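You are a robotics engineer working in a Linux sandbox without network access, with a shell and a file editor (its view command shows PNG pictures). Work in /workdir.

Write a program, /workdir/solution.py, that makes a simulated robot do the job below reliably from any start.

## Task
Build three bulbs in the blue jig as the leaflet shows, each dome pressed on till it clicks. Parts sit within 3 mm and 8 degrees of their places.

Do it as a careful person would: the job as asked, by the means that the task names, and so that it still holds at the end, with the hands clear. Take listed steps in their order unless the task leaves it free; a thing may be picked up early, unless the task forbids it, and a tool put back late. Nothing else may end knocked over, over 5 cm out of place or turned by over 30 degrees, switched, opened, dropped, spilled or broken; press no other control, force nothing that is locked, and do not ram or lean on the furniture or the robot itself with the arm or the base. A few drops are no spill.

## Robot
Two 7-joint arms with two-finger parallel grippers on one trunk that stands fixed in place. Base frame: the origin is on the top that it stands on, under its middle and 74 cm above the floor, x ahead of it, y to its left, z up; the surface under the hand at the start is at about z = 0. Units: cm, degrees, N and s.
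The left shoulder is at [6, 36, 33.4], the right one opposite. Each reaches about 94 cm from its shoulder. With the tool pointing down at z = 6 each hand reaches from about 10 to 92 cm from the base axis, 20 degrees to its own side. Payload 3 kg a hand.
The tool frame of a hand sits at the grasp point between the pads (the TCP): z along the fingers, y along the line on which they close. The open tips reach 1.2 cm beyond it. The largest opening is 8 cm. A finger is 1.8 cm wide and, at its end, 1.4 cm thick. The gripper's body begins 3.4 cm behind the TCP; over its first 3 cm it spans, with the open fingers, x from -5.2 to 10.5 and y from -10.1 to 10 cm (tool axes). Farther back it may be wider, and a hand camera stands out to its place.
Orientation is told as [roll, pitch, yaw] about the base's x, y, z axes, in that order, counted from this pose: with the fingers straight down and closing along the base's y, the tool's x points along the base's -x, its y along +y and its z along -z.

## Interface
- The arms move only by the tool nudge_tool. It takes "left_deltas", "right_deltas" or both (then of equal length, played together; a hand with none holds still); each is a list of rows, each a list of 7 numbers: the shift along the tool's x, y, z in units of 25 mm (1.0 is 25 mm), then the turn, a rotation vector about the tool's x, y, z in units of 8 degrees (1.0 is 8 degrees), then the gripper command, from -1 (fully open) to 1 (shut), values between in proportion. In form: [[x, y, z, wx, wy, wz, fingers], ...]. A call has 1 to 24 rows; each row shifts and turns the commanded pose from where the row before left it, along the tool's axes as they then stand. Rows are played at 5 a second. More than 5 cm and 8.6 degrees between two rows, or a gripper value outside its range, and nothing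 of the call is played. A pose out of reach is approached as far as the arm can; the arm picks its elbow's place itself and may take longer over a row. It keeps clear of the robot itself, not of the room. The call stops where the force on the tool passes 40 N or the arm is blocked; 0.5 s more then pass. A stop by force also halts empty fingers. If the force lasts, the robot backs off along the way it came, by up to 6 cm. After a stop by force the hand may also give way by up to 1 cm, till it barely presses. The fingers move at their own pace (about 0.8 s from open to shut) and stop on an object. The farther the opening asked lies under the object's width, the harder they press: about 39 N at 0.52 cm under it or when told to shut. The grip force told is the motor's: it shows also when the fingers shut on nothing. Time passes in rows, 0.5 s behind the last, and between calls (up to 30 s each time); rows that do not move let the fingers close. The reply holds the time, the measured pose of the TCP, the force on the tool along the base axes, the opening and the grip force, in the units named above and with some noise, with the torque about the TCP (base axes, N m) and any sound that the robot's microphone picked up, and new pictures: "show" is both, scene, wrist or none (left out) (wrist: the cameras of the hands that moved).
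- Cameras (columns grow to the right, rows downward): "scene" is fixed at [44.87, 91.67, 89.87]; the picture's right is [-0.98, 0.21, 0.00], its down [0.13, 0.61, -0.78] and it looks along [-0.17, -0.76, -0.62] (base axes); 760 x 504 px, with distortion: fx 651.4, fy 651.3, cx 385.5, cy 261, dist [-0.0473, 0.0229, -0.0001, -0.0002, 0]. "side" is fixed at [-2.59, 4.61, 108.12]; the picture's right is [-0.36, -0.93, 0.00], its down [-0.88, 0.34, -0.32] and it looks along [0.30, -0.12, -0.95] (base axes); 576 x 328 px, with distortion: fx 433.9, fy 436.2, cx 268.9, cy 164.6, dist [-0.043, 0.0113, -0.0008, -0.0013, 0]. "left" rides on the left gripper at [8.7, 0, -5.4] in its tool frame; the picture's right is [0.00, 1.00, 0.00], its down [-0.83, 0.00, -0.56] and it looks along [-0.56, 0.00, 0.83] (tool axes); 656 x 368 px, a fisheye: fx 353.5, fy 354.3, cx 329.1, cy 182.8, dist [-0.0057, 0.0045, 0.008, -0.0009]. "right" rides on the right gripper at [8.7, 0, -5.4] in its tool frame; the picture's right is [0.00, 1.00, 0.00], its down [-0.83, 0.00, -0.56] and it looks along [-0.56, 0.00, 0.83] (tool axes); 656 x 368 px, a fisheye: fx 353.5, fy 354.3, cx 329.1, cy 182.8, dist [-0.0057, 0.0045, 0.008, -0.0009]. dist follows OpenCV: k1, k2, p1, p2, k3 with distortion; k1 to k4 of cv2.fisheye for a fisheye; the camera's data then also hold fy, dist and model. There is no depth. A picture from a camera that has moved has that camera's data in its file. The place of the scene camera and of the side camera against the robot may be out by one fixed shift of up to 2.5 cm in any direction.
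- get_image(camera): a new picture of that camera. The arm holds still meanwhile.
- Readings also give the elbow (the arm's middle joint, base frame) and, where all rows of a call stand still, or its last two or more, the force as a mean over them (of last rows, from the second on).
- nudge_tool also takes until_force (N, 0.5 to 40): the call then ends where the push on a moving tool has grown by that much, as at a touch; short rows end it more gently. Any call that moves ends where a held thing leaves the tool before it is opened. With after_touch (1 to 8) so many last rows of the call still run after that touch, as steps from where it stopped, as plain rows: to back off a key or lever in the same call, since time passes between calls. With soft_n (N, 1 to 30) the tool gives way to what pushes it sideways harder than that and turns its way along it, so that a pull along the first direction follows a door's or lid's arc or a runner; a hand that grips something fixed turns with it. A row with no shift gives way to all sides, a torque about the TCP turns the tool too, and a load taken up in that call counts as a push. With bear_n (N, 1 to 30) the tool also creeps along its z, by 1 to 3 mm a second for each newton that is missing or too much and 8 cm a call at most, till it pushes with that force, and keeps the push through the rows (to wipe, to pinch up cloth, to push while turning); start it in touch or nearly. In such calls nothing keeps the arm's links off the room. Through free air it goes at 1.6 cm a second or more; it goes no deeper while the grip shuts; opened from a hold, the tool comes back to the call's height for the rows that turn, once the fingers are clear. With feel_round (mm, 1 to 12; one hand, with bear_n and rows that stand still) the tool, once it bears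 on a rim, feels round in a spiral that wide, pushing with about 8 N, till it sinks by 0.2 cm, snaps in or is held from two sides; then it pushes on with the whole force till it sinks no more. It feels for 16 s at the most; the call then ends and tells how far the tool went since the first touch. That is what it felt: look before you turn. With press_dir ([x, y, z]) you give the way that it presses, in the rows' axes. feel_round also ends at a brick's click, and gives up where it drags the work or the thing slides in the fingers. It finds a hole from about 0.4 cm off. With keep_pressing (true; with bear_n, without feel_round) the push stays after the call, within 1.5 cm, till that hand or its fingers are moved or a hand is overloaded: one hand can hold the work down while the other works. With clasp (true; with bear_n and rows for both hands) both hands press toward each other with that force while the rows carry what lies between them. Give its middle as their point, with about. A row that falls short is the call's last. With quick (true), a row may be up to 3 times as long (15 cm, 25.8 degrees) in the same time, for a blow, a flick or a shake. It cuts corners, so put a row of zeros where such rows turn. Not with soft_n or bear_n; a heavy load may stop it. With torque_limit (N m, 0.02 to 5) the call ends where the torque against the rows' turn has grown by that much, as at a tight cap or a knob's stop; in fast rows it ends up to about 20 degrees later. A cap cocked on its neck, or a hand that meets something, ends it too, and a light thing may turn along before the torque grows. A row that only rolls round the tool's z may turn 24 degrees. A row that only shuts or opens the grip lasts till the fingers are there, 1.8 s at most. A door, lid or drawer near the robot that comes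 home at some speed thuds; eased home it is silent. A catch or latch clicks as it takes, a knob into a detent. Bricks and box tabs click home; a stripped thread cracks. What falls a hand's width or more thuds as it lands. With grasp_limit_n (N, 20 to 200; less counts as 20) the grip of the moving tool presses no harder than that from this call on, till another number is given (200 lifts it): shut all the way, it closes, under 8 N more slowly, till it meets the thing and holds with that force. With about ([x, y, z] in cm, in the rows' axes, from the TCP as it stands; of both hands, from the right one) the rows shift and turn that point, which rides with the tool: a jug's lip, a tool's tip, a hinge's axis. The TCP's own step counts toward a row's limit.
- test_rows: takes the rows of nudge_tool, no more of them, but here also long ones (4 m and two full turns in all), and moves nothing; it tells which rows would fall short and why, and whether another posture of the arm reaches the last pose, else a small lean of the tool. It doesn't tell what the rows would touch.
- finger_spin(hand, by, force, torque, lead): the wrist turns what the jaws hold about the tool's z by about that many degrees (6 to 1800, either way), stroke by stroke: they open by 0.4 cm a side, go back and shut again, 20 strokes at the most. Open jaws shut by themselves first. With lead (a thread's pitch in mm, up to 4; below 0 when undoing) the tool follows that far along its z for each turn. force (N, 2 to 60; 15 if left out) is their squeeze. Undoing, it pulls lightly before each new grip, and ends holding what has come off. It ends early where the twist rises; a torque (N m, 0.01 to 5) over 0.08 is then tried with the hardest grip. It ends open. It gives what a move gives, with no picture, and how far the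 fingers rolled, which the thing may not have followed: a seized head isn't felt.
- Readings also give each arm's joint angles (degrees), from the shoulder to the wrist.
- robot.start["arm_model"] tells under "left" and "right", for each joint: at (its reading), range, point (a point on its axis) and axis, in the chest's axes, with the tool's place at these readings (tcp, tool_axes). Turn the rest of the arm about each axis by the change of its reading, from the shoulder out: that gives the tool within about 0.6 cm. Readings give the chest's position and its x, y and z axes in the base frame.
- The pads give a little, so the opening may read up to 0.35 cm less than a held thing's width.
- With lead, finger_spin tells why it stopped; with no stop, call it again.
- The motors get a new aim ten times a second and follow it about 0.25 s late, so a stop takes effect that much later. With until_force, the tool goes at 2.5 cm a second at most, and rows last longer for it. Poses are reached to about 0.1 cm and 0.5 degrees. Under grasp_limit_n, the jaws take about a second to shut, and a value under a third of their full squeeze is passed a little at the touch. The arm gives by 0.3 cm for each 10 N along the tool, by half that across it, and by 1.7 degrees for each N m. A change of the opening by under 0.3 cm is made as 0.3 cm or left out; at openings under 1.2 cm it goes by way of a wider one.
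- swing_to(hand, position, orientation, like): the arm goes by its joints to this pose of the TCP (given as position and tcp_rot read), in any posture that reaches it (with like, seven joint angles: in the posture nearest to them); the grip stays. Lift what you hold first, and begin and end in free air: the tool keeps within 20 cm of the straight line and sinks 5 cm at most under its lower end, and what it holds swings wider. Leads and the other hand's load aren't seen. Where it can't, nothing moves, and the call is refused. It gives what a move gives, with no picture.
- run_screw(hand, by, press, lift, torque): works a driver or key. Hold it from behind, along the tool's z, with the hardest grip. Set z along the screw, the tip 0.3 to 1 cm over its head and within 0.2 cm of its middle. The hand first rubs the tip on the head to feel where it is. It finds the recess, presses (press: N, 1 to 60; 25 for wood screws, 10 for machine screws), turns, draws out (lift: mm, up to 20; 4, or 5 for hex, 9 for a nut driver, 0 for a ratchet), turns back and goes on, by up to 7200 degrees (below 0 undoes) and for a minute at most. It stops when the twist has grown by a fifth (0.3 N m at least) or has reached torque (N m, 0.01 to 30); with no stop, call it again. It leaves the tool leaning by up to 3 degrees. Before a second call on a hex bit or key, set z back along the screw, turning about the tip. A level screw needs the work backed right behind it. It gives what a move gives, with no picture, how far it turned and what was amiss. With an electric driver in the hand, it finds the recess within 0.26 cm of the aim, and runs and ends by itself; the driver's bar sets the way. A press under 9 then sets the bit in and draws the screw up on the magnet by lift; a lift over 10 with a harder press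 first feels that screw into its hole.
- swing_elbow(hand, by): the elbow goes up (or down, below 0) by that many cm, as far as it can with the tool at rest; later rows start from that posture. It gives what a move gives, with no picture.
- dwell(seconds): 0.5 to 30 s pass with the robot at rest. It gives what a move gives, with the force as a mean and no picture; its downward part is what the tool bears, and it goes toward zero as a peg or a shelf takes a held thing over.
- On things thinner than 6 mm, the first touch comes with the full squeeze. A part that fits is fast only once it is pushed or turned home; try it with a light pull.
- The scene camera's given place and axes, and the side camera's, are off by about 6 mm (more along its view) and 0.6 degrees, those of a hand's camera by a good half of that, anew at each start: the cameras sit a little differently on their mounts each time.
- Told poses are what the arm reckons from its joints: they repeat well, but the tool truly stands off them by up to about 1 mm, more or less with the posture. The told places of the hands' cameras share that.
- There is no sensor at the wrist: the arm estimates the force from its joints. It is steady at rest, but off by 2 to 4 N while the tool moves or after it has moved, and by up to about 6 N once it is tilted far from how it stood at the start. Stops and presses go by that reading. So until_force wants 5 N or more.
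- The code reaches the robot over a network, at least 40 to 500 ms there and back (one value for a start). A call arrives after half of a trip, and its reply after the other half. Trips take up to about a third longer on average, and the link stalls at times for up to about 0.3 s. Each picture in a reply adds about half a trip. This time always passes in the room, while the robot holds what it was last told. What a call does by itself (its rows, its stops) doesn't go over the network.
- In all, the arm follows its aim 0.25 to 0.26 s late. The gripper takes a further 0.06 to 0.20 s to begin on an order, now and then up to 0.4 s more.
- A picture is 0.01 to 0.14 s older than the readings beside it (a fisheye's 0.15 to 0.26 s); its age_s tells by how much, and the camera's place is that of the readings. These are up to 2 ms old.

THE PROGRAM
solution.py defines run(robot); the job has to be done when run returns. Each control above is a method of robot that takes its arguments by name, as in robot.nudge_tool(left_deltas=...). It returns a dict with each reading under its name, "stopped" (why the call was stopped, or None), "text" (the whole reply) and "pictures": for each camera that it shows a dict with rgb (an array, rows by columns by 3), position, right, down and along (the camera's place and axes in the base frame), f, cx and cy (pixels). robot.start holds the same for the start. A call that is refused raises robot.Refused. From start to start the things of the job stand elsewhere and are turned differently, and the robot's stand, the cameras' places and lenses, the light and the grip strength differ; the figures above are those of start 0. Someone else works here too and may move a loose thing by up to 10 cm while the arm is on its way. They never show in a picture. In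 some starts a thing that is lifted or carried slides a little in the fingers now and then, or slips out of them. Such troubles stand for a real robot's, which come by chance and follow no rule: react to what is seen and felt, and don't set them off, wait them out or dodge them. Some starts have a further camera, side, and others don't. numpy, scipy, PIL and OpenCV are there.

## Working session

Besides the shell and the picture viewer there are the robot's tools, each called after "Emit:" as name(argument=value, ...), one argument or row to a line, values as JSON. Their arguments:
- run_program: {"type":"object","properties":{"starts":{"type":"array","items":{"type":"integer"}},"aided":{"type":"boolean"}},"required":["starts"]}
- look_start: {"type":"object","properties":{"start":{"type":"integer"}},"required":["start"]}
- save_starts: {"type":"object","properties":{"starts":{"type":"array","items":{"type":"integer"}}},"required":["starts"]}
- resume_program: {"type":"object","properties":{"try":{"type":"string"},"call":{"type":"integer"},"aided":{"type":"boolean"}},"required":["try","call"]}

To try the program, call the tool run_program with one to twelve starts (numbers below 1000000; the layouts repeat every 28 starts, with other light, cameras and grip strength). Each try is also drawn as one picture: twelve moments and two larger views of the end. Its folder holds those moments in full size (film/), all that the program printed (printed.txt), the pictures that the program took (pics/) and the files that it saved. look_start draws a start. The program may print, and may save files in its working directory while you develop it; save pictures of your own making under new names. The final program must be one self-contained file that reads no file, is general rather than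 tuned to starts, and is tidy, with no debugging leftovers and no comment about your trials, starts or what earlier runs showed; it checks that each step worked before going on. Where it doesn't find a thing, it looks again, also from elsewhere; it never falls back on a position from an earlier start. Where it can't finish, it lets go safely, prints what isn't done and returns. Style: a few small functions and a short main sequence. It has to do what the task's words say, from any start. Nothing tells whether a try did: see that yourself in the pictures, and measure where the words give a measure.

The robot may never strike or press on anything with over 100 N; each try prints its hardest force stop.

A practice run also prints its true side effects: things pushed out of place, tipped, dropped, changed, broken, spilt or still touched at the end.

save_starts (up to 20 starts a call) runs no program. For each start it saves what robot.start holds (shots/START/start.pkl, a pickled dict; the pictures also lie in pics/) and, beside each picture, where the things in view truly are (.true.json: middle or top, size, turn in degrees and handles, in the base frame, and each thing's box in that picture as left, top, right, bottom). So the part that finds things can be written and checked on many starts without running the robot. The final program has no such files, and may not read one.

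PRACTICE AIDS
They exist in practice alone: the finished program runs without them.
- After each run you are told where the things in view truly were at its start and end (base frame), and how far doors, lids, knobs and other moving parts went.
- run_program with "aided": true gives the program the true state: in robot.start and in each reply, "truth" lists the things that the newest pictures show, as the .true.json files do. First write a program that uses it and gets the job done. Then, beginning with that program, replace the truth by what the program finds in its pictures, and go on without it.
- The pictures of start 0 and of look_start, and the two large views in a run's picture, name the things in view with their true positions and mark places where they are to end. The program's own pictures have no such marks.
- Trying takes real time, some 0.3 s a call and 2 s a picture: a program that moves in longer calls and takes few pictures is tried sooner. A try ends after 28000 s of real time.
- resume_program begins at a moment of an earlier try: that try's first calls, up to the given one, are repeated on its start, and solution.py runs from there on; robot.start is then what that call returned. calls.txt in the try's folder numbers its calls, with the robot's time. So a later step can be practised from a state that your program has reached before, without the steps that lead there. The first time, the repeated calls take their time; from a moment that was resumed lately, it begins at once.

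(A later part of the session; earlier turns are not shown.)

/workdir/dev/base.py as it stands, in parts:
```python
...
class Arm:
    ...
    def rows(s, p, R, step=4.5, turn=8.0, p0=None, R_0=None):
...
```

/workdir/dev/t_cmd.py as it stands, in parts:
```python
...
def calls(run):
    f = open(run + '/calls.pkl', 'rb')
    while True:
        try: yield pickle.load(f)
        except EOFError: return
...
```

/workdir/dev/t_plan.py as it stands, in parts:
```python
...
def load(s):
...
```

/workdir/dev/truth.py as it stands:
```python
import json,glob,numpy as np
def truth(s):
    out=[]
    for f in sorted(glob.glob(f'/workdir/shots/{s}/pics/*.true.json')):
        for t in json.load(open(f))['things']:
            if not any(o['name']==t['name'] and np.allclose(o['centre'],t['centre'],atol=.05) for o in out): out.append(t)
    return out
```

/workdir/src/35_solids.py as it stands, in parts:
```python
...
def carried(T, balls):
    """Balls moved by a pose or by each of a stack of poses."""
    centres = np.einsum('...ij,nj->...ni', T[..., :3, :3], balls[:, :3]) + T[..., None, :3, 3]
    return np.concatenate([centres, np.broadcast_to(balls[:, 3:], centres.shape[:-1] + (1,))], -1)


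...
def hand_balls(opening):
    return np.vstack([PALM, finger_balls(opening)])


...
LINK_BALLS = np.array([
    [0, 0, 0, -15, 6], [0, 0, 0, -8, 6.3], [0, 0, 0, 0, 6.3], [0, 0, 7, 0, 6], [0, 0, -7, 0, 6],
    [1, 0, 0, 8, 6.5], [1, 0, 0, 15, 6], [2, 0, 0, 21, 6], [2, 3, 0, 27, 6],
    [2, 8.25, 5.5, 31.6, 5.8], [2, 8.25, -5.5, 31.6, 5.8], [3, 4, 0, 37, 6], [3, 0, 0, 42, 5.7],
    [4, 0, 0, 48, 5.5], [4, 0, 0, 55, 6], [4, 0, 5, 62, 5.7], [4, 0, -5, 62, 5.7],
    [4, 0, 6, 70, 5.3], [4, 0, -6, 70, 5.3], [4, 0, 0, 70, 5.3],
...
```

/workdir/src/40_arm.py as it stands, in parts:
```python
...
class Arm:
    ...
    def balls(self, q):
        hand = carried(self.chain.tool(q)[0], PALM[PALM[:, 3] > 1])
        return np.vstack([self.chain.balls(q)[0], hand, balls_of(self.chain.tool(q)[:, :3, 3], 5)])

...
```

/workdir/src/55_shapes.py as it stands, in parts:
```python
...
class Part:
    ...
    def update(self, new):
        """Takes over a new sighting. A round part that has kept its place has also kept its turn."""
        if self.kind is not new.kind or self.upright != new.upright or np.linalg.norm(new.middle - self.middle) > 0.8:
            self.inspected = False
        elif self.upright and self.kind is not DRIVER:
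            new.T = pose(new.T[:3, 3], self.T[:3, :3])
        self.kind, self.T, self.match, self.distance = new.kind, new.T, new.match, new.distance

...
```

```bash
cd /workdir && cat > dev/t_keep.py <<'EOF'
import sys,re; sys.argv=['x']; __name__='x'
exec(open('/workdir/dev/t_plan.py').read())
arms,b,d=load(100); rows=[]
for run in sorted(glob.glob(f'/workdir/runs/0[12]*_*')):
    if not os.path.exists(run+'/calls.pkl'): continue
    f=open(run+'/calls.pkl','rb'); n=0
    while True:
        try: c,a,r=pickle.load(f)
        except EOFError: break
        n+=1
        if c!='nudge_tool': continue
        h='left' if 'left_deltas' in a else 'right'; arm=arms[h=='right']; arm.reading.update(r)
        if np.abs(np.array(a[h+'_deltas'])[:,:3].sum(0)).max()<0.3: continue
        why=' '.join(str(r[k]) for k in r if 'reach' in k)
        if 'joint' in why: continue
        q=arm.joints; links=arm.chain.balls(q)[0]; al=np.vstack([links[13:],carried(arm.tool,hand_balls(arm.width))])
        rad=np.min([np.linalg.norm(al[:,:2]-x.base[:2],axis=1) for x in arms],0)-al[:,3]
        i0=np.flatnonzero(LINK_BALLS[:,0]<=1); D=np.linalg.norm(al[:,None,:3]-links[i0,:3],axis=2)-al[:,None,3]-links[i0,3]
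        i,j=np.unravel_index(D.argmin(),D.shape)
        bands=[np.min(rad[(al[:,2]>lo)&(al[:,2]<=hi)],initial=20) for lo,hi in ((-5,7),(7,13),(13,17),(17,21),(21,26))]
        rows.append((bool(why),D.min(),i-9,j,np.array(bands),run[-3:],n,q))
for fail in (True,False):
    seen=set(); print('FAIL' if fail else 'OK')
    for f,s,i,j,bands,run,n,q in sorted(rows,key=lambda r:r[1]):
        key=(run,i,j,round(s*2))
        if f==fail and (fail or s<5.3 or bands[:4].min()<11.3) and key not in seen: seen.add(key); print(run,n,'self %.1f (%d,%d)'%(s,i,j),bands.round(1),q[3:6].astype(int))
EOF
python3 dev/t_keep.py
```

```text
FAIL
116 283 self 4.0 (42,0) [12.8 11.   9.5 13.6 15.1] [159 149 -23]
114 118 self 4.1 (38,0) [20.  10.9  9.8 10.3 12.9] [162 156 -28]
114 73 self 4.1 (36,0) [20.  11.6  9.8 10.3 13. ] [ 162 -157  -28]
119 143 self 4.4 (38,0) [20.  11.3 10.  10.6 13.1] [162 156 -28]
113 120 self 4.4 (36,0) [20.  11.4 10.  10.5 12.9] [162 157 -27]
113 104 self 4.4 (38,0) [20.  11.4 10.  10.5 13. ] [ 162 -155  -28]
119 203 self 4.4 (36,0) [20.  11.8 10.1 10.6 13.3] [ 161 -156  -29]
127 128 self 4.7 (38,0) [20.  11.4 10.3 10.8 13.3] [ 161 -157  -27]
127 150 self 4.8 (38,0) [20.  11.3 10.4 10.9 13.4] [ 161 -156  -28]
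t98 158 self 5.0 (42,0) [20.  18.6 10.4 17.7 16.4] [161 144 -17]
120 163 self 5.0 (42,0) [10.5 13.6 10.2 20.  17.7] [163 -32  60]
106 433 self 6.3 (38,0) [20.  11.4 11.7 13.8 14.2] [ 159 -155  -26]
114 398 self 19.1 (-9,6) [11.  10.4 14.6 16.  18.4] [ 121 -123   51]
OK
t84 253 self 1.9 (-6,3) [20. 20. 20. 20. 20.] [165  64  41]
t94 300 self 1.9 (-6,3) [20.  11.5 13.9 10.7 10.8] [165  50  89]
t93 187 self 2.2 (-7,3) [20. 20. 20. 20. 20.] [165 -51  22]
106 414 self 2.2 (-7,4) [20. 20. 20. 20. 20.] [164 -55  24]
106 188 self 2.3 (-6,3) [20. 20. 20. 20. 20.] [164  58  26]
t84 248 self 2.4 (-6,3) [20. 20. 20. 20. 20.] [162  75  30]
t94 394 self 2.4 (-7,3) [20.  12.  14.9 10.7 10.7] [165 -47  87]
t93 194 self 2.4 (-7,3) [20. 20. 20. 20. 20.] [166 -40  15]
t95 72 self 2.6 (-6,4) [20.  11.8 14.8 10.5 10.5] [163  54  99]
106 419 self 2.8 (-7,4) [20. 20. 20. 20. 20.] [165 -53  34]
t95 199 self 2.9 (-6,3) [20. 20. 20. 20. 20.] [169  36  19]
t93 286 self 2.9 (-2,3) [20.  17.3 11.  11.3 12.2] [161 160 -19]
117 492 self 3.0 (-2,3) [20.  19.2 17.3 10.5 16.7] [162 149 -26]
t84 152 self 3.1 (-7,3) [20. 20. 20. 19. 20.] [162 -64  69]
117 493 self 3.1 (-1,3) [20.  19.2 18.8 10.5 13.3] [162 148 -28]
117 301 self 3.2 (46,4) [20.  18.2 17.4 11.  11.3] [161 154 -26]
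119 431 self 3.2 (-6,3) [20.  19.8 11.2 14.2 16.8] [164 131 -24]
112 207 self 3.2 (-6,4) [20.  17.2 16.6 20.  19.4] [ 164 -132   -1]
t93 196 self 3.2 (-7,3) [20. 20. 20. 20. 20.] [166 -48  33]
117 306 self 3.3 (46,4) [20.  18.8 17.9 11.  11.3] [161 155 -26]
120 134 self 3.3 (42,3) [20.  12.7 12.  15.1 11.3] [163 -42  98]
t84 158 self 3.3 (-7,3) [20. 20. 20. 19. 20.] [162 -62  70]
109 302 self 3.3 (-6,3) [20.  20.  11.4 14.4 17.1] [163 130 -25]
117 488 self 3.3 (-1,3) [20.  18.6 18.3 10.6 13.5] [162 151 -28]
112 136 self 3.4 (-7,3) [20.  20.  20.  19.1 20. ] [162 -62  70]
118 322 self 3.4 (47,4) [20.  20.  20.  12.8 12.8] [ 157 -148  -29]
120 372 self 3.4 (47,4) [20.  20.  20.  12.8 12.8] [ 157 -147  -29]
t97 381 self 3.4 (47,4) [20.  20.  20.  12.8 12.8] [ 157 -149  -28]
127 332 self 3.4 (47,4) [20.  20.  20.  12.9 12.9] [ 157 -148  -29]
117 298 self 3.5 (-6,4) [20.  10.9 11.3 12.2 15.6] [164 137 -16]
t98 162 self 3.5 (-1,4) [20.  20.  19.5 10.4 13.5] [161 148 -30]
t97 79 self 3.5 (42,0) [20.  12.2 11.1  9.5 13.6] [160 158 -29]
116 286 self 3.6 (42,0) [20.  12.8 11.1  9.5 13.6] [160 159 -30]
120 86 self 3.6 (-6,4) [20.  16.6 18.8 13.4 13.4] [161  61 103]
t98 178 self 3.6 (-2,4) [20.  18.9 11.  13.9 16.4] [161 147 -20]
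t98 173 self 3.7 (-7,4) [19.1 11.2 10.9 17.5 16.3] [163 132 -15]
117 297 self 3.7 (-2,4) [20.  17.6 11.  11.3 12.3] [162 149 -17]
117 304 self 3.8 (-2,4) [20.  14.  10.9 11.3 12.2] [162 146 -17]
128 337 self 3.8 (46,3) [20.  20.  20.  14.5 14.8] [153 161 -32]
117 486 self 3.8 (-2,3) [20.  18.4 10.6 13.5 16. ] [162 148 -18]
115 232 self 3.8 (-2,4) [20.  18.6 12.1 12.5 13.4] [162 137 -22]
t95 371 self 3.8 (-6,3) [20. 20. 20. 20. 20.] [160  66  37]
113 107 self 4.0 (38,0) [20.  11.4 11.2 10.  12.9] [ 162 -164  -32]
113 91 self 4.0 (36,0) [20.  11.4 11.2 10.  12.9] [162 164 -32]
127 484 self 4.0 (-2,3) [20.  16.8 13.1 13.4 14. ] [159 158 -19]
t95 179 self 4.1 (-7,4) [20. 20. 20. 20. 20.] [160 -61  30]
t95 104 self 4.2 (-6,4) [20. 20. 20. 20. 20.] [160  60  36]
t95 188 self 4.3 (-7,4) [20. 20. 20. 20. 20.] [161 -55  39]
127 131 self 4.3 (38,0) [20.  11.4 11.7 10.3 13.3] [ 161 -163  -32]
t95 323 self 4.4 (-7,3) [20. 20. 20. 20. 20.] [160 -54  63]
112 184 self 4.4 (-7,3) [20. 20. 20. 20. 20.] [168  -8  10]
117 496 self 4.4 (42,1) [20.  20.  19.1 17.3 10.5] [160 160 -32]
127 297 self 4.4 (47,4) [20.  20.  20.  13.9 14. ] [ 155 -148  -29]
113 175 self 4.5 (-7,3) [20. 20. 20. 20. 20.] [169  -9   9]
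120 404 self 4.6 (-7,3) [20.  20.  20.  19.6 20. ] [158 -70  89]
128 330 self 4.6 (46,3) [20.  20.  20.  14.  14.2] [155 148 -29]
118 528 self 4.7 (46,3) [20.  20.  20.  15.8 16.1] [154 163 -32]
120 190 self 4.7 (42,0) [20.  14.6 11.9 10.7 14.6] [158 157 -30]
t84 305 self 4.7 (-7,4) [20.  13.6 20.  19.2 14.2] [164 105  -9]
120 549 self 4.7 (47,4) [20.  20.  20.  16.1 16.2] [ 155 -163  -32]
120 343 self 4.8 (46,3) [20.  20.  20.  14.1 14.3] [155 148 -29]
128 294 self 4.8 (46,3) [20.  20.  20.  14.1 14.3] [155 151 -28]
t97 155 self 4.8 (-7,3) [20. 20. 20. 20. 20.] [160 -48  26]
124 358 self 4.8 (41,0) [20.  11.8 14.8 10.5 10.6] [169  -3  64]
t95 70 self 4.8 (-6,4) [11.9 13.9 10.5 20.  17.4] [159  66  93]
112 326 self 4.8 (-6,3) [20. 20. 20. 20. 20.] [168  31  21]
118 570 self 4.9 (47,3) [20.  20.  20.  16.4 15.8] [ 155 -162  -32]
t95 318 self 4.9 (-7,3) [20. 20. 20. 20. 20.] [159 -55  62]
118 520 self 4.9 (46,3) [20.  19.4 18.7 15.  15.4] [157 147 -30]
117 331 self 5.0 (-6,3) [20. 20. 20. 20. 20.] [169  27  16]
118 203 self 5.0 (-7,3) [20.  20.  19.8 20.  17.4] [160 -52  91]
100 218 self 5.0 (-7,4) [20. 20. 20. 20. 20.] [170 -25  16]
114 380 self 5.0 (41,1) [20.  20.  12.2 14.7 11.3] [170  -6  71]
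t94 298 self 5.0 (-6,3) [11.1 10.6 20.  20.  16.9] [160  64  82]
128 281 self 5.0 (-6,3) [20. 20. 20. 20. 20.] [166  25  17]
119 510 self 5.1 (21,0) [20.  12.9 10.4 11.8 13.4] [159 155 -29]
120 161 self 5.1 (42,0) [10.6 13.6 10.2 20.  17.7] [162 -33  60]
127 501 self 5.1 (46,3) [20.  20.  20.  16.7 15.9] [154 163 -32]
120 399 self 5.2 (-7,3) [20. 20. 20. 20. 20.] [157 -70  89]
113 177 self 5.2 (-6,3) [20. 20. 20. 20. 20.] [169  27  20]
116 363 self 5.2 (-6,3) [20. 20. 20. 20. 20.] [168  29  20]
117 192 self 5.2 (11,0) [20.  14.6 10.9 11.9 13.7] [ 157 -155  -29]
120 397 self 5.3 (-7,3) [20. 20. 20. 20. 20.] [157 -75  88]
118 484 self 5.3 (46,3) [20.  19.8 19.1 15.5 15.8] [157 148 -29]
t97 590 self 5.3 (47,4) [20.  20.  20.  15.3 15.7] [ 157 -145  -31]
120 73 self 5.3 (-6,4) [20.  20.  20.  20.  16.1] [159  54  99]
118 216 self 5.4 (10,0) [20.  14.3 10.8 12.1 13.9] [158 149 -30]
t94 389 self 5.5 (-7,3) [11.9 10.7 20.  20.  17.5] [159 -61  80]
117 189 self 5.5 (11,0) [20.  15.3 10.9 11.9 13.7] [ 156 -153  -27]
120 102 self 5.5 (11,0) [20.  16.1 10.9 12.4 14.1] [ 157 -157  -29]
100 137 self 5.6 (11,0) [20.  14.5 11.  12.4 14.2] [ 156 -158  -29]
t95 304 self 5.7 (11,0) [20.  17.2 11.1 12.4 14.2] [ 156 -152  -29]
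t95 276 self 5.8 (11,0) [20.  17.  11.2 12.5 14.3] [ 156 -153  -29]
124 356 self 5.8 (42,0) [11.9 10.6 20.  20.  18.2] [165   5  46]
t97 77 self 6.0 (42,0) [11.1  9.6 13.6 15.2 16.5] [157 144 -16]
117 190 self 6.2 (23,0) [16.  10.9 11.5 13.7 17.7] [ 155 -154  -22]
118 214 self 6.6 (35,0) [13.8 10.7 12.1 13.9 17.2] [157 142 -24]
t93 284 self 6.8 (46,0) [11.  11.3 12.3 15.5 15.5] [163 131   2]
120 188 self 6.9 (42,0) [12.  10.6 14.6 16.3 17.6] [156 139 -18]
100 135 self 7.0 (23,0) [14.  11.1 12.5 14.2 17.5] [ 154 -156  -22]
120 100 self 7.8 (23,0) [15.1 10.9 14.1 17.2 18.3] [ 154 -151  -18]
120 384 self 7.9 (42,0) [10.9 11.5 13.8 16.2 17.4] [ 156 -142  -16]
119 508 self 7.9 (47,0) [10.4 11.  13.4 15.9 17.1] [157 141 -16]
t95 302 self 8.6 (23,0) [11.2 11.8 14.2 17.9 18.8] [ 153 -142  -15]
t95 274 self 8.8 (23,0) [11.2 11.9 14.4 17.9 18.9] [ 153 -145  -16]
119 429 self 8.9 (42,0) [11.5 11.1 16.7 16.5 16.4] [161 130   0]
t84 383 self 8.9 (35,0) [11.3 12.  14.4 17.6 18.6] [154 139 -16]
127 200 self 17.0 (-9,6) [20.  11.3 11.3 12.1 15.5] [131 -48  -5]
127 198 self 17.5 (-9,6) [11.2 11.9 11.3 15.6 17.1] [129 -47 -11]
117 381 self 17.8 (-9,6) [20.  11.5 10.9 11.7 14.9] [128 -62   4]
114 185 self 18.1 (-9,6) [20.  12.4 11.2 12.1 15.8] [126  -2   8]
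t98 510 self 18.2 (-9,6) [20.  14.2 11.  11.  11.8] [125   0  31]
114 183 self 18.4 (-9,6) [12.6 13.1 11.1 15.7 17.3] [124  -3   4]
t98 505 self 18.8 (-9,6) [10.9 10.9 11.7 11.5 11.5] [123   0  22]
t97 129 self 18.9 (-9,6) [20.  11.8 11.1 11.8 13.4] [122   0  12]
114 396 self 19.1 (-9,6) [10.6 10.4 14.6 16.1 18.4] [ 121 -123   51]
117 379 self 19.4 (-9,6) [11.  10.9 14.9 16.4 18.7] [119 -73  -8]
t93 207 self 23.0 (-9,6) [20.  16.8 10.1 11.  12.8] [ 94 -19  27]
t93 205 self 23.3 (-9,6) [15.7 10.1 12.8 17.  15.3] [ 91 -21  22]
100 79 self 23.5 (-9,6) [11.6 14.5 11.1 20.  20. ] [90  3 43]
128 78 self 23.5 (-9,6) [11.4 14.3 11.  20.  20. ] [89  4 43]
```

```bash
cd /workdir && wc -l src/*.py && cat mk.sh && ls dev
```

```text
   91 src/10_geom.py
   97 src/20_cam.py
   91 src/30_kin.py
   87 src/35_solids.py
  287 src/40_arm.py
  111 src/50_edges.py
  129 src/55_shapes.py
  239 src/60_find.py
  133 src/65_bench.py
  208 src/70_plan.py
  120 src/75_look.py
   79 src/78_close.py
  170 src/80_act.py
   97 src/90_main.py
 1939 total
#!/bin/bash
cd /workdir; cat src/*.py "$@" > solution.py; python3 -c "import ast;ast.parse(open('solution.py').read())"
base.py
brief.py
cal0.npy
e10.py
e12.py
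e20.py
e21.py
e8.py
e9.py
ed1.py
ed2.py
exp_common.py
fk0.py
imp.sh
lib.py
log.py
m1.png
m2.png
m2.py
m_jig.py
m_parts.py
meas.py
mock.py
model.py
mont.py
odd.py
scenes0.png
scenes1.png
scenes2.png
scenes3.png
scenes4.png
scenes5.png
scenes6.png
sub.py
t_100.py
t_cmd.py
t_dome.py
t_dome2.py
t_find.py
t_fit.py
t_fixed.py
t_held.py
t_keep.py
t_kin.py
t_mock.py
t_near.py
t_off.py
t_pairs.py
t_pairs2.py
t_plan.py
t_pocket.py
t_pocket2.py
t_q4.py
t_q5.py
t_ref.py
t_seat.py
t_short.py
t_tray.py
t_why.py
t_why2.py
track.py
truth.py
```

```bash
cd /workdir && cat src/10_geom.py src/20_cam.py src/30_kin.py src/35_solids.py
```

```text
from contextlib import suppress
from copy import copy
from itertools import islice

import cv2
import numpy as np
from scipy import ndimage
from scipy.optimize import least_squares
from scipy.sparse.csgraph import dijkstra
from scipy.spatial.transform import Rotation

# ---------------------------------------------------------------- geometry (cm, degrees)

X, Y, Z = np.eye(3)
DOWN = np.diag([-1.0, 1.0, -1.0])


def unit(v):
    return v / np.maximum(np.linalg.norm(v, axis=-1, keepdims=True), 1e-12)


def turn(axis, angle):
    """Rotation matrix (or a stack of them) about a unit axis."""
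    return Rotation.from_rotvec(np.multiply.outer(np.radians(angle), axis)).as_matrix()


def pose(position=(0, 0, 0), rotation=None):
    T = np.eye(4)
    T[:3, 3] = position
    if rotation is not None:
        T[:3, :3] = rotation
    return T


def apply(T, points):
    return np.asarray(points) @ T[:3, :3].T + T[:3, 3]


def inv(T):
    return pose(-T[:3, :3].T @ T[:3, 3], T[:3, :3].T)


def shifted(T, by):
    return pose(by) @ T


def twist(v):
    """The pose given by a shift and a rotation vector in degrees."""
    return pose(v[:3], Rotation.from_rotvec(v[3:], degrees=True).as_matrix())


def rotvec(R):
    return Rotation.from_matrix(R).as_rotvec(degrees=True)


def gap(A, B):
    """Distance and angle between two poses."""
    return np.linalg.norm(A[:3, 3] - B[:3, 3]), np.linalg.norm(rotvec(A[:3, :3].T @ B[:3, :3]))


def between(A, B, share):
    spin = Rotation.from_rotvec(share * rotvec(A[:3, :3].T @ B[:3, :3]), degrees=True)
    return pose(A[:3, 3] + share * (B[:3, 3] - A[:3, 3]), A[:3, :3] @ spin.as_matrix())


def pointing(yaw, lean=0.0):
    """The tool's axes, fingers down and camera behind as seen along yaw, the tips leaning toward the camera."""
    return turn(Z, yaw) @ DOWN @ turn(Y, lean)


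def yaw_of(v):
    return np.degrees(np.arctan2(v[1], v[0]))


def tilt_of(T):
    return np.degrees(np.arccos(np.clip(T[2, 2], -1, 1)))


def wrap(angle, period=360):
    return (angle + period / 2) % period - period / 2


def circle(radius, z, n=48):
    a = np.arange(n) * 2 * np.pi / n
    return np.stack([radius * np.cos(a), radius * np.sin(a), np.full(n, z)], 1)


def grid(*axes):
    return np.stack(np.meshgrid(*axes, indexing='ij'), -1).reshape(-1, len(axes)).astype(float)


# ---------------------------------------------------------------- cameras

class View:
    """A picture with its camera. T is the camera's pose: x right, y down, z along."""

    def __init__(self, picture):
        rgb = np.asarray(picture['rgb'], np.float32) + 1
        some = rgb[::4, ::4].reshape(-1, 3)
        colourful = np.ptp(some, axis=1) / some.mean(1)
        greys = some[colourful < max(0.35, np.percentile(colourful, 20))]
        cast = np.median(greys / greys.mean(1, keepdims=True), 0)
        self.rgb = rgb / cast * (80 / np.percentile(greys.mean(1), 45))     # the top comes out a grey of about 80
        self.grey = self.rgb.mean(2)
        smooth = cv2.GaussianBlur(self.rgb, (0, 0), 0.8)
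        r, g, b = np.moveaxis(smooth / (smooth.sum(2, keepdims=True) + 40), 2, 0)
        self.blue, self.green = b - 0.7 * r - 0.3 * g, g - np.maximum(r, b)
        self.yellow, self.red = np.minimum(r, g) - b, r - np.maximum(g, b)
        self.hidden = np.zeros(self.grey.shape, np.uint8)
        self.f = np.array([picture['f'], picture.get('fy', picture['f'])], float)
        self.c = np.array([picture['cx'], picture['cy']], float)
        self.k = np.array(picture.get('dist', np.zeros(5)), float)
        self.fisheye = picture.get('model') == 'fisheye'
        axes = np.array([picture['right'], picture['down'], picture['along']], float).T
        self.told = pose(picture['position'], Rotation.from_matrix(axes).as_matrix())
        self.T = self.told

    @property
    def eye(self):
        return self.T[:3, 3]

    def bend(self, theta):
        """Distance from the picture's centre, in focal lengths, of a ray at this angle."""
        k = self.k
        if self.fisheye:
            t = theta ** 2
            return theta * (1 + t * (k[0] + t * (k[1] + t * (k[2] + t * k[3]))))
        r = np.tan(np.minimum(theta, 1.1))
        return r * (1 + r ** 2 * (k[0] + r ** 2 * k[1]))

    def project(self, points):
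        p = (np.asarray(points) - self.T[:3, 3]) @ self.T[:3, :3]
        r = np.maximum(np.hypot(p[..., 0], p[..., 1]), 1e-9)
        theta = np.minimum(np.arctan2(r, p[..., 2]), 1.6)
        return p[..., :2] * (self.bend(theta) / r)[..., None] * self.f + self.c

    def rays(self, pixels):
        d = (np.asarray(pixels, float) - self.c) / self.f
        r = np.maximum(np.linalg.norm(d, axis=-1), 1e-9)
        angles = np.linspace(0, 1.4 if self.fisheye else 1.1, 600)
        theta = np.interp(r, self.bend(angles), angles)
        local = np.concatenate([d * (np.sin(theta) / r)[..., None], np.cos(theta)[..., None]], -1)
        return local @ self.T[:3, :3].T

    def on_level(self, pixels, z):
        """Where the rays through these pixels meet the level plane at height z."""
        d = self.rays(pixels)
        return self.T[:3, 3] + d * ((z - self.T[2, 3]) / np.minimum(d[..., 2], -1e-3))[..., None]

    def hide(self, points):
        """Marks the part of the picture that a thing with these corners covers."""
        pixels = np.clip(self.project(points), -500, 1500).round().astype(np.int32)
        cv2.fillConvexPoly(self.hidden, cv2.convexHull(pixels), 1)

    def hide_balls(self, balls):
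        offsets = balls[:, :3] - self.eye
        for ball, offset in zip(balls, offsets):
            if offset @ self.T[:3, 2] > ball[3]:
                across = unit(np.cross(offset, self.T[:3, 0]))
                self.hide(ball[:3] + circle(ball[3], 0, 12) @ [across, np.cross(unit(offset), across), Z])

    def scale(self, point):
        """Pixels for each cm at the point."""
        return self.f[0] / np.linalg.norm(point - self.eye)

    def patch(self, image, point, size, fineness):
        """A square of the picture round the point, size cm wide, and what takes points to its pixels."""
        zoom, middle, n = fineness / self.scale(point), self.project(point), int(size * fineness)
        if zoom < 0.8:
            image = cv2.GaussianBlur(image, (0, 0), 0.4 / zoom)
        pixels = middle + (grid(range(n), range(n))[:, ::-1].reshape(n, n, 2) - n // 2) / zoom
        return sample(image, pixels), pixels, lambda points: (self.project(points) - middle) * zoom + n // 2

    def shows(self, pixels):
        x, y = np.moveaxis(np.round(pixels).astype(int), -1, 0)
        rows, columns = self.hidden.shape
        inside = (x > 1) & (x < columns - 2) & (y > 1) & (y < rows - 2)
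        return inside & (self.hidden[y * inside, x * inside] == 0)


def sample(image, pixels):
    """The picture's values at (sub)pixels of any shape."""
    flat = np.asarray(pixels, np.float32).reshape(-1, 2)
    rows = np.resize(flat, (-(-len(flat) // 1024), 1024, 2))
    out = cv2.remap(image, rows, None, cv2.INTER_LINEAR, borderMode=cv2.BORDER_REPLICATE)
    return out.reshape((-1,) + image.shape[2:])[:len(flat)].reshape(pixels.shape[:-1] + image.shape[2:])


# ---------------------------------------------------------------- arm kinematics

class Chain:
    """An arm's kinematics, from robot.start['arm_model']. Joint angles are as read."""

    def __init__(self, model, chest):
        points, axes = np.array(model['point']) + chest, unit(np.array(model['axis']))
        tcp = np.array(model['tcp']) + chest
        for j in range(6, -1, -1):      # stretch the arm straight up, where all readings are 0
            R = turn(axes[j], -model['at'][j])
            points[j + 1:] = (points[j + 1:] - points[j]) @ R.T + points[j]
            axes[j + 1:] = axes[j + 1:] @ R.T
            tcp = R @ (tcp - points[j]) + points[j]
        self.points, self.axes, self.tcp = points, np.round(axes), tcp
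        self.shoulder = points[0]
        self.signs = self.axes.sum(1)
        self.low, self.high = np.array(model['range']).T

    def frames(self, q):
        """For postures q (n, 7): how each link has moved from the stretched arm (n, 7, 4, 4)."""
        q = np.atleast_2d(q)
        out = np.zeros((len(q), 7, 4, 4))
        T = np.eye(4)
        for j in range(7):
            step = np.tile(np.eye(4), (len(q), 1, 1))
            step[:, :3, :3] = turn(self.axes[j], q[:, j])
            step[:, :3, 3] = self.points[j] - step[:, :3, :3] @ self.points[j]
            T = out[:, j] = T @ step
        return out

    def tool(self, q):
        return self.frames(q)[:, 6] @ pose(self.tcp)

    def balls(self, q):
        """The balls round the links (n, m, 4)."""
        F = self.frames(q)[:, LINK_BALLS[:, 0].astype(int)]
        centres = np.einsum('nmij,mj->nmi', F[..., :3, :3], LINK_BALLS[:, 1:4] + self.shoulder) + F[..., :3, 3]
        return np.concatenate([centres, np.broadcast_to(LINK_BALLS[:, 4:], centres.shape[:2] + (1,))], -1)

    def slack(self, q):
        """How far each posture keeps from the nearest end of a joint's range."""
        return np.minimum(q - self.low, self.high - q).min(-1)

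    def postures(self, T, step=4.0):
        """The postures that reach T, in closed form for each of many angles of the last joint."""
        upper, fore = self.points[3] - self.points[0], self.points[4] - self.points[3]
        q7 = np.tile(np.arange(self.low[6], self.high[6], step), 2)
        R6 = T[:3, :3] @ turn(Z, -q7 * self.signs[6])
        reach = T[:3, 3] - R6 @ (self.tcp - self.points[4]) - self.shoulder
        with np.errstate(invalid='ignore', divide='ignore'):
            bend = np.arccos(((reach ** 2).sum(1) - upper @ upper - fore @ fore)
                             / (2 * np.linalg.norm(upper) * np.linalg.norm(fore)))
            q4 = np.degrees(bend + np.arctan2(upper[0], upper[2]) - np.arctan2(fore[0], fore[2]))
            in4 = turn(Y, -np.nan_to_num(q4)) @ upper + fore
            in6 = np.einsum('nji,nj->ni', R6, reach)
            spread = np.arccos(in4[:, 2] / np.hypot(in6[:, 0], in6[:, 2]))
        q6 = np.degrees(np.repeat([1, -1], len(q7) // 2) * spread - np.arctan2(in6[:, 0], in6[:, 2]))
        ok = np.isfinite(q4 + q6)
        if not ok.any():
            return np.zeros((0, 7))
        q4, q6, q7, in4, in6, R6 = (a[ok] for a in (q4, q6, q7, in4, in6, R6))
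        q5 = yaw_of(in4.T) - yaw_of(np.einsum('nij,nj->in', turn(Y, q6), in6))
        R3 = R6 @ turn(Y, -q6) @ turn(Z, -q5) @ turn(Y, -q4)
        q1, q3 = yaw_of(R3[:, :, 2].T), yaw_of([-R3[:, 2, 0], R3[:, 2, 1]])
        q2 = np.degrees(np.arccos(np.clip(R3[:, 2, 2], -1, 1)))
        q = np.vstack([np.stack([q1, q2, q3, q4, q5, q6, q7 * self.signs[6]], 1),
                       np.stack([q1 + 180, -q2, q3 + 180, q4, q5, q6, q7 * self.signs[6]], 1)]) * self.signs
        middle = (self.low + self.high) / 2
        q = wrap(q - middle) + middle
        return q[self.slack(q) > 0]

    def follow(self, q, T, lever=25.0, slack=1.0):
        """The postures near q (n, 7) that come nearest to T, and whether each of them gets there."""
        q = np.array(q, float, ndmin=2)
        for _ in range(15):
            F = self.frames(q)
            tcp = F[:, 6, :3, :3] @ self.tcp + F[:, 6, :3, 3]
            spin = Rotation.from_matrix(T[..., :3, :3] @ F[:, 6, :3, :3].transpose(0, 2, 1)).as_rotvec()
            error = np.hstack([T[..., :3, 3] - tcp, lever * spin])
            size = np.linalg.norm(error, axis=1)
            if size.max() < 0.02:
                break
            axes = np.einsum('njab,jb->nja', F[..., :3, :3], self.axes)
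            points = np.einsum('njab,jb->nja', F[..., :3, :3], self.points) + F[..., :3, 3]
            J = np.concatenate([np.cross(axes, tcp[:, None] - points), lever * axes], 2)
            error *= np.minimum(1, 5 / np.maximum(size, 1e-9))[:, None]
            pull = np.linalg.solve(J.transpose(0, 2, 1) @ J + 0.5 * np.eye(6), error[..., None])
            q = np.clip(q + np.degrees(J @ pull)[..., 0], self.low + slack, self.high - slack)
        return q, size < 0.1


# ---------------------------------------------------------------- solids and clearance

def box(T, x, y, z):
    """A box in the frame T, from its spans along the axes."""
    spans = np.array([x, y, z], float)
    return inv(T @ pose(spans.mean(1))), (spans[:, 1] - spans[:, 0]) / 2


def drum(T, radius, z):
    """A cylinder round the z axis of the frame T."""
    return inv(T @ pose([0, 0, np.mean(z)])), np.array([radius, (z[1] - z[0]) / 2])


def clearance(balls, solids, cap=8.0):
    """How far each set of balls (..., n, 4: centre and radius) keeps from the solids, up to cap."""
    least = np.full(balls.shape[:-1], cap)
    centres = balls[..., :3].reshape(-1, 3)
    low, high = centres.min(0), centres.max(0)
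    for to_solid, half in solids:
        middle = inv(to_solid)[:3, 3]
        if np.linalg.norm(middle - np.clip(middle, low, high)) > np.linalg.norm(half) + cap + 7:
            continue
        p = np.abs(apply(to_solid, balls[..., :3]))
        if len(half) == 2:
            p = np.stack([np.hypot(p[..., 0], p[..., 1]), p[..., 2]], -1)
        p -= half
        depth = np.linalg.norm(np.maximum(p, 0), axis=-1) + np.minimum(p.max(-1), 0)
        least = np.minimum(least, depth - balls[..., 3])
    return least.min(-1)


def balls_of(points, radius):
    return np.hstack([points, np.full((len(points), 1), radius)])


def carried(T, balls):
    """Balls moved by a pose or by each of a stack of poses."""
    centres = np.einsum('...ij,nj->...ni', T[..., :3, :3], balls[:, :3]) + T[..., None, :3, 3]
    return np.concatenate([centres, np.broadcast_to(balls[:, 3:], centres.shape[:-1] + (1,))], -1)


PALM = np.vstack([
    balls_of(grid([-1.3, 1.3], np.linspace(-9.5, 9.5, 11), [-4.1]), 0.75),
    balls_of(grid([0], np.linspace(-8.2, 8.2, 7), [-5.8, -8.6]), 2.25),
    balls_of(grid([-4.3], [-0.8, 0.8], [-5.1, -7.0]), 1.05),
    balls_of(grid([9.3], [-0.6, 0.6], [-5.4]), 0.85),
    [[8.9, 0, -6.3, 1.8], [6, 0, -8, 1.5], [0, 0, -10.5, 3.3], [0, 0, -14, 4.6]],
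    balls_of(grid([0], [-6.5, 6.5], [-13]), 2.6)])


def finger_balls(opening):
    pad = balls_of(grid([-0.55, 0.55], opening / 2 + np.array([0.35, 1.05]), [0.85, -0.2]), 0.4)
    root = balls_of(grid([0], [opening / 2 + 1.4], [-1.4, -2.6]), 1.2)
    return np.vstack([pad, root, pad * [1, -1, 1, 1], root * [1, -1, 1, 1]])


def hand_balls(opening):
    return np.vstack([PALM, finger_balls(opening)])


def lowest(balls):
    return (balls[..., 2] - balls[..., 3]).min(-1)


# Balls round the links of the stretched arm: link, place from the shoulder, radius.
LINK_BALLS = np.array([
    [0, 0, 0, -15, 6], [0, 0, 0, -8, 6.3], [0, 0, 0, 0, 6.3], [0, 0, 7, 0, 6], [0, 0, -7, 0, 6],
    [1, 0, 0, 8, 6.5], [1, 0, 0, 15, 6], [2, 0, 0, 21, 6], [2, 3, 0, 27, 6],
    [2, 8.25, 5.5, 31.6, 5.8], [2, 8.25, -5.5, 31.6, 5.8], [3, 4, 0, 37, 6], [3, 0, 0, 42, 5.7],
    [4, 0, 0, 48, 5.5], [4, 0, 0, 55, 6], [4, 0, 5, 62, 5.7], [4, 0, -5, 62, 5.7],
    [4, 0, 6, 70, 5.3], [4, 0, -6, 70, 5.3], [4, 0, 0, 70, 5.3],
    [5, -8.8, 0, 68, 4.8], [5, -8.8, 0, 73, 4.8]], float)


def apart(balls, others):
    """The least gap between each set of balls (n, a, 4) and the others (n or 1, b, 4)."""
    offsets = balls[:, :, None, :3] - others[:, None, :, :3]
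    return (np.sqrt((offsets ** 2).sum(-1)) - balls[:, :, None, 3] - others[:, None, :, 3]).min((1, 2))


def level(height):
    return box(pose(), (-30, 120), (-200, 200), (-20, height))


WALL = box(pose(), (74, 120), (-200, 200), (0, 150))
MAST = [drum(pose(), 5.3, (0, 6)), box(pose(), (-12, 7.6), (-3.4, 3.4), (5, 11)),
        box(pose([0, 0, 10], turn(Y, -10)), (-7, 1), (-2.5, 2.5), (0, 110))]
```

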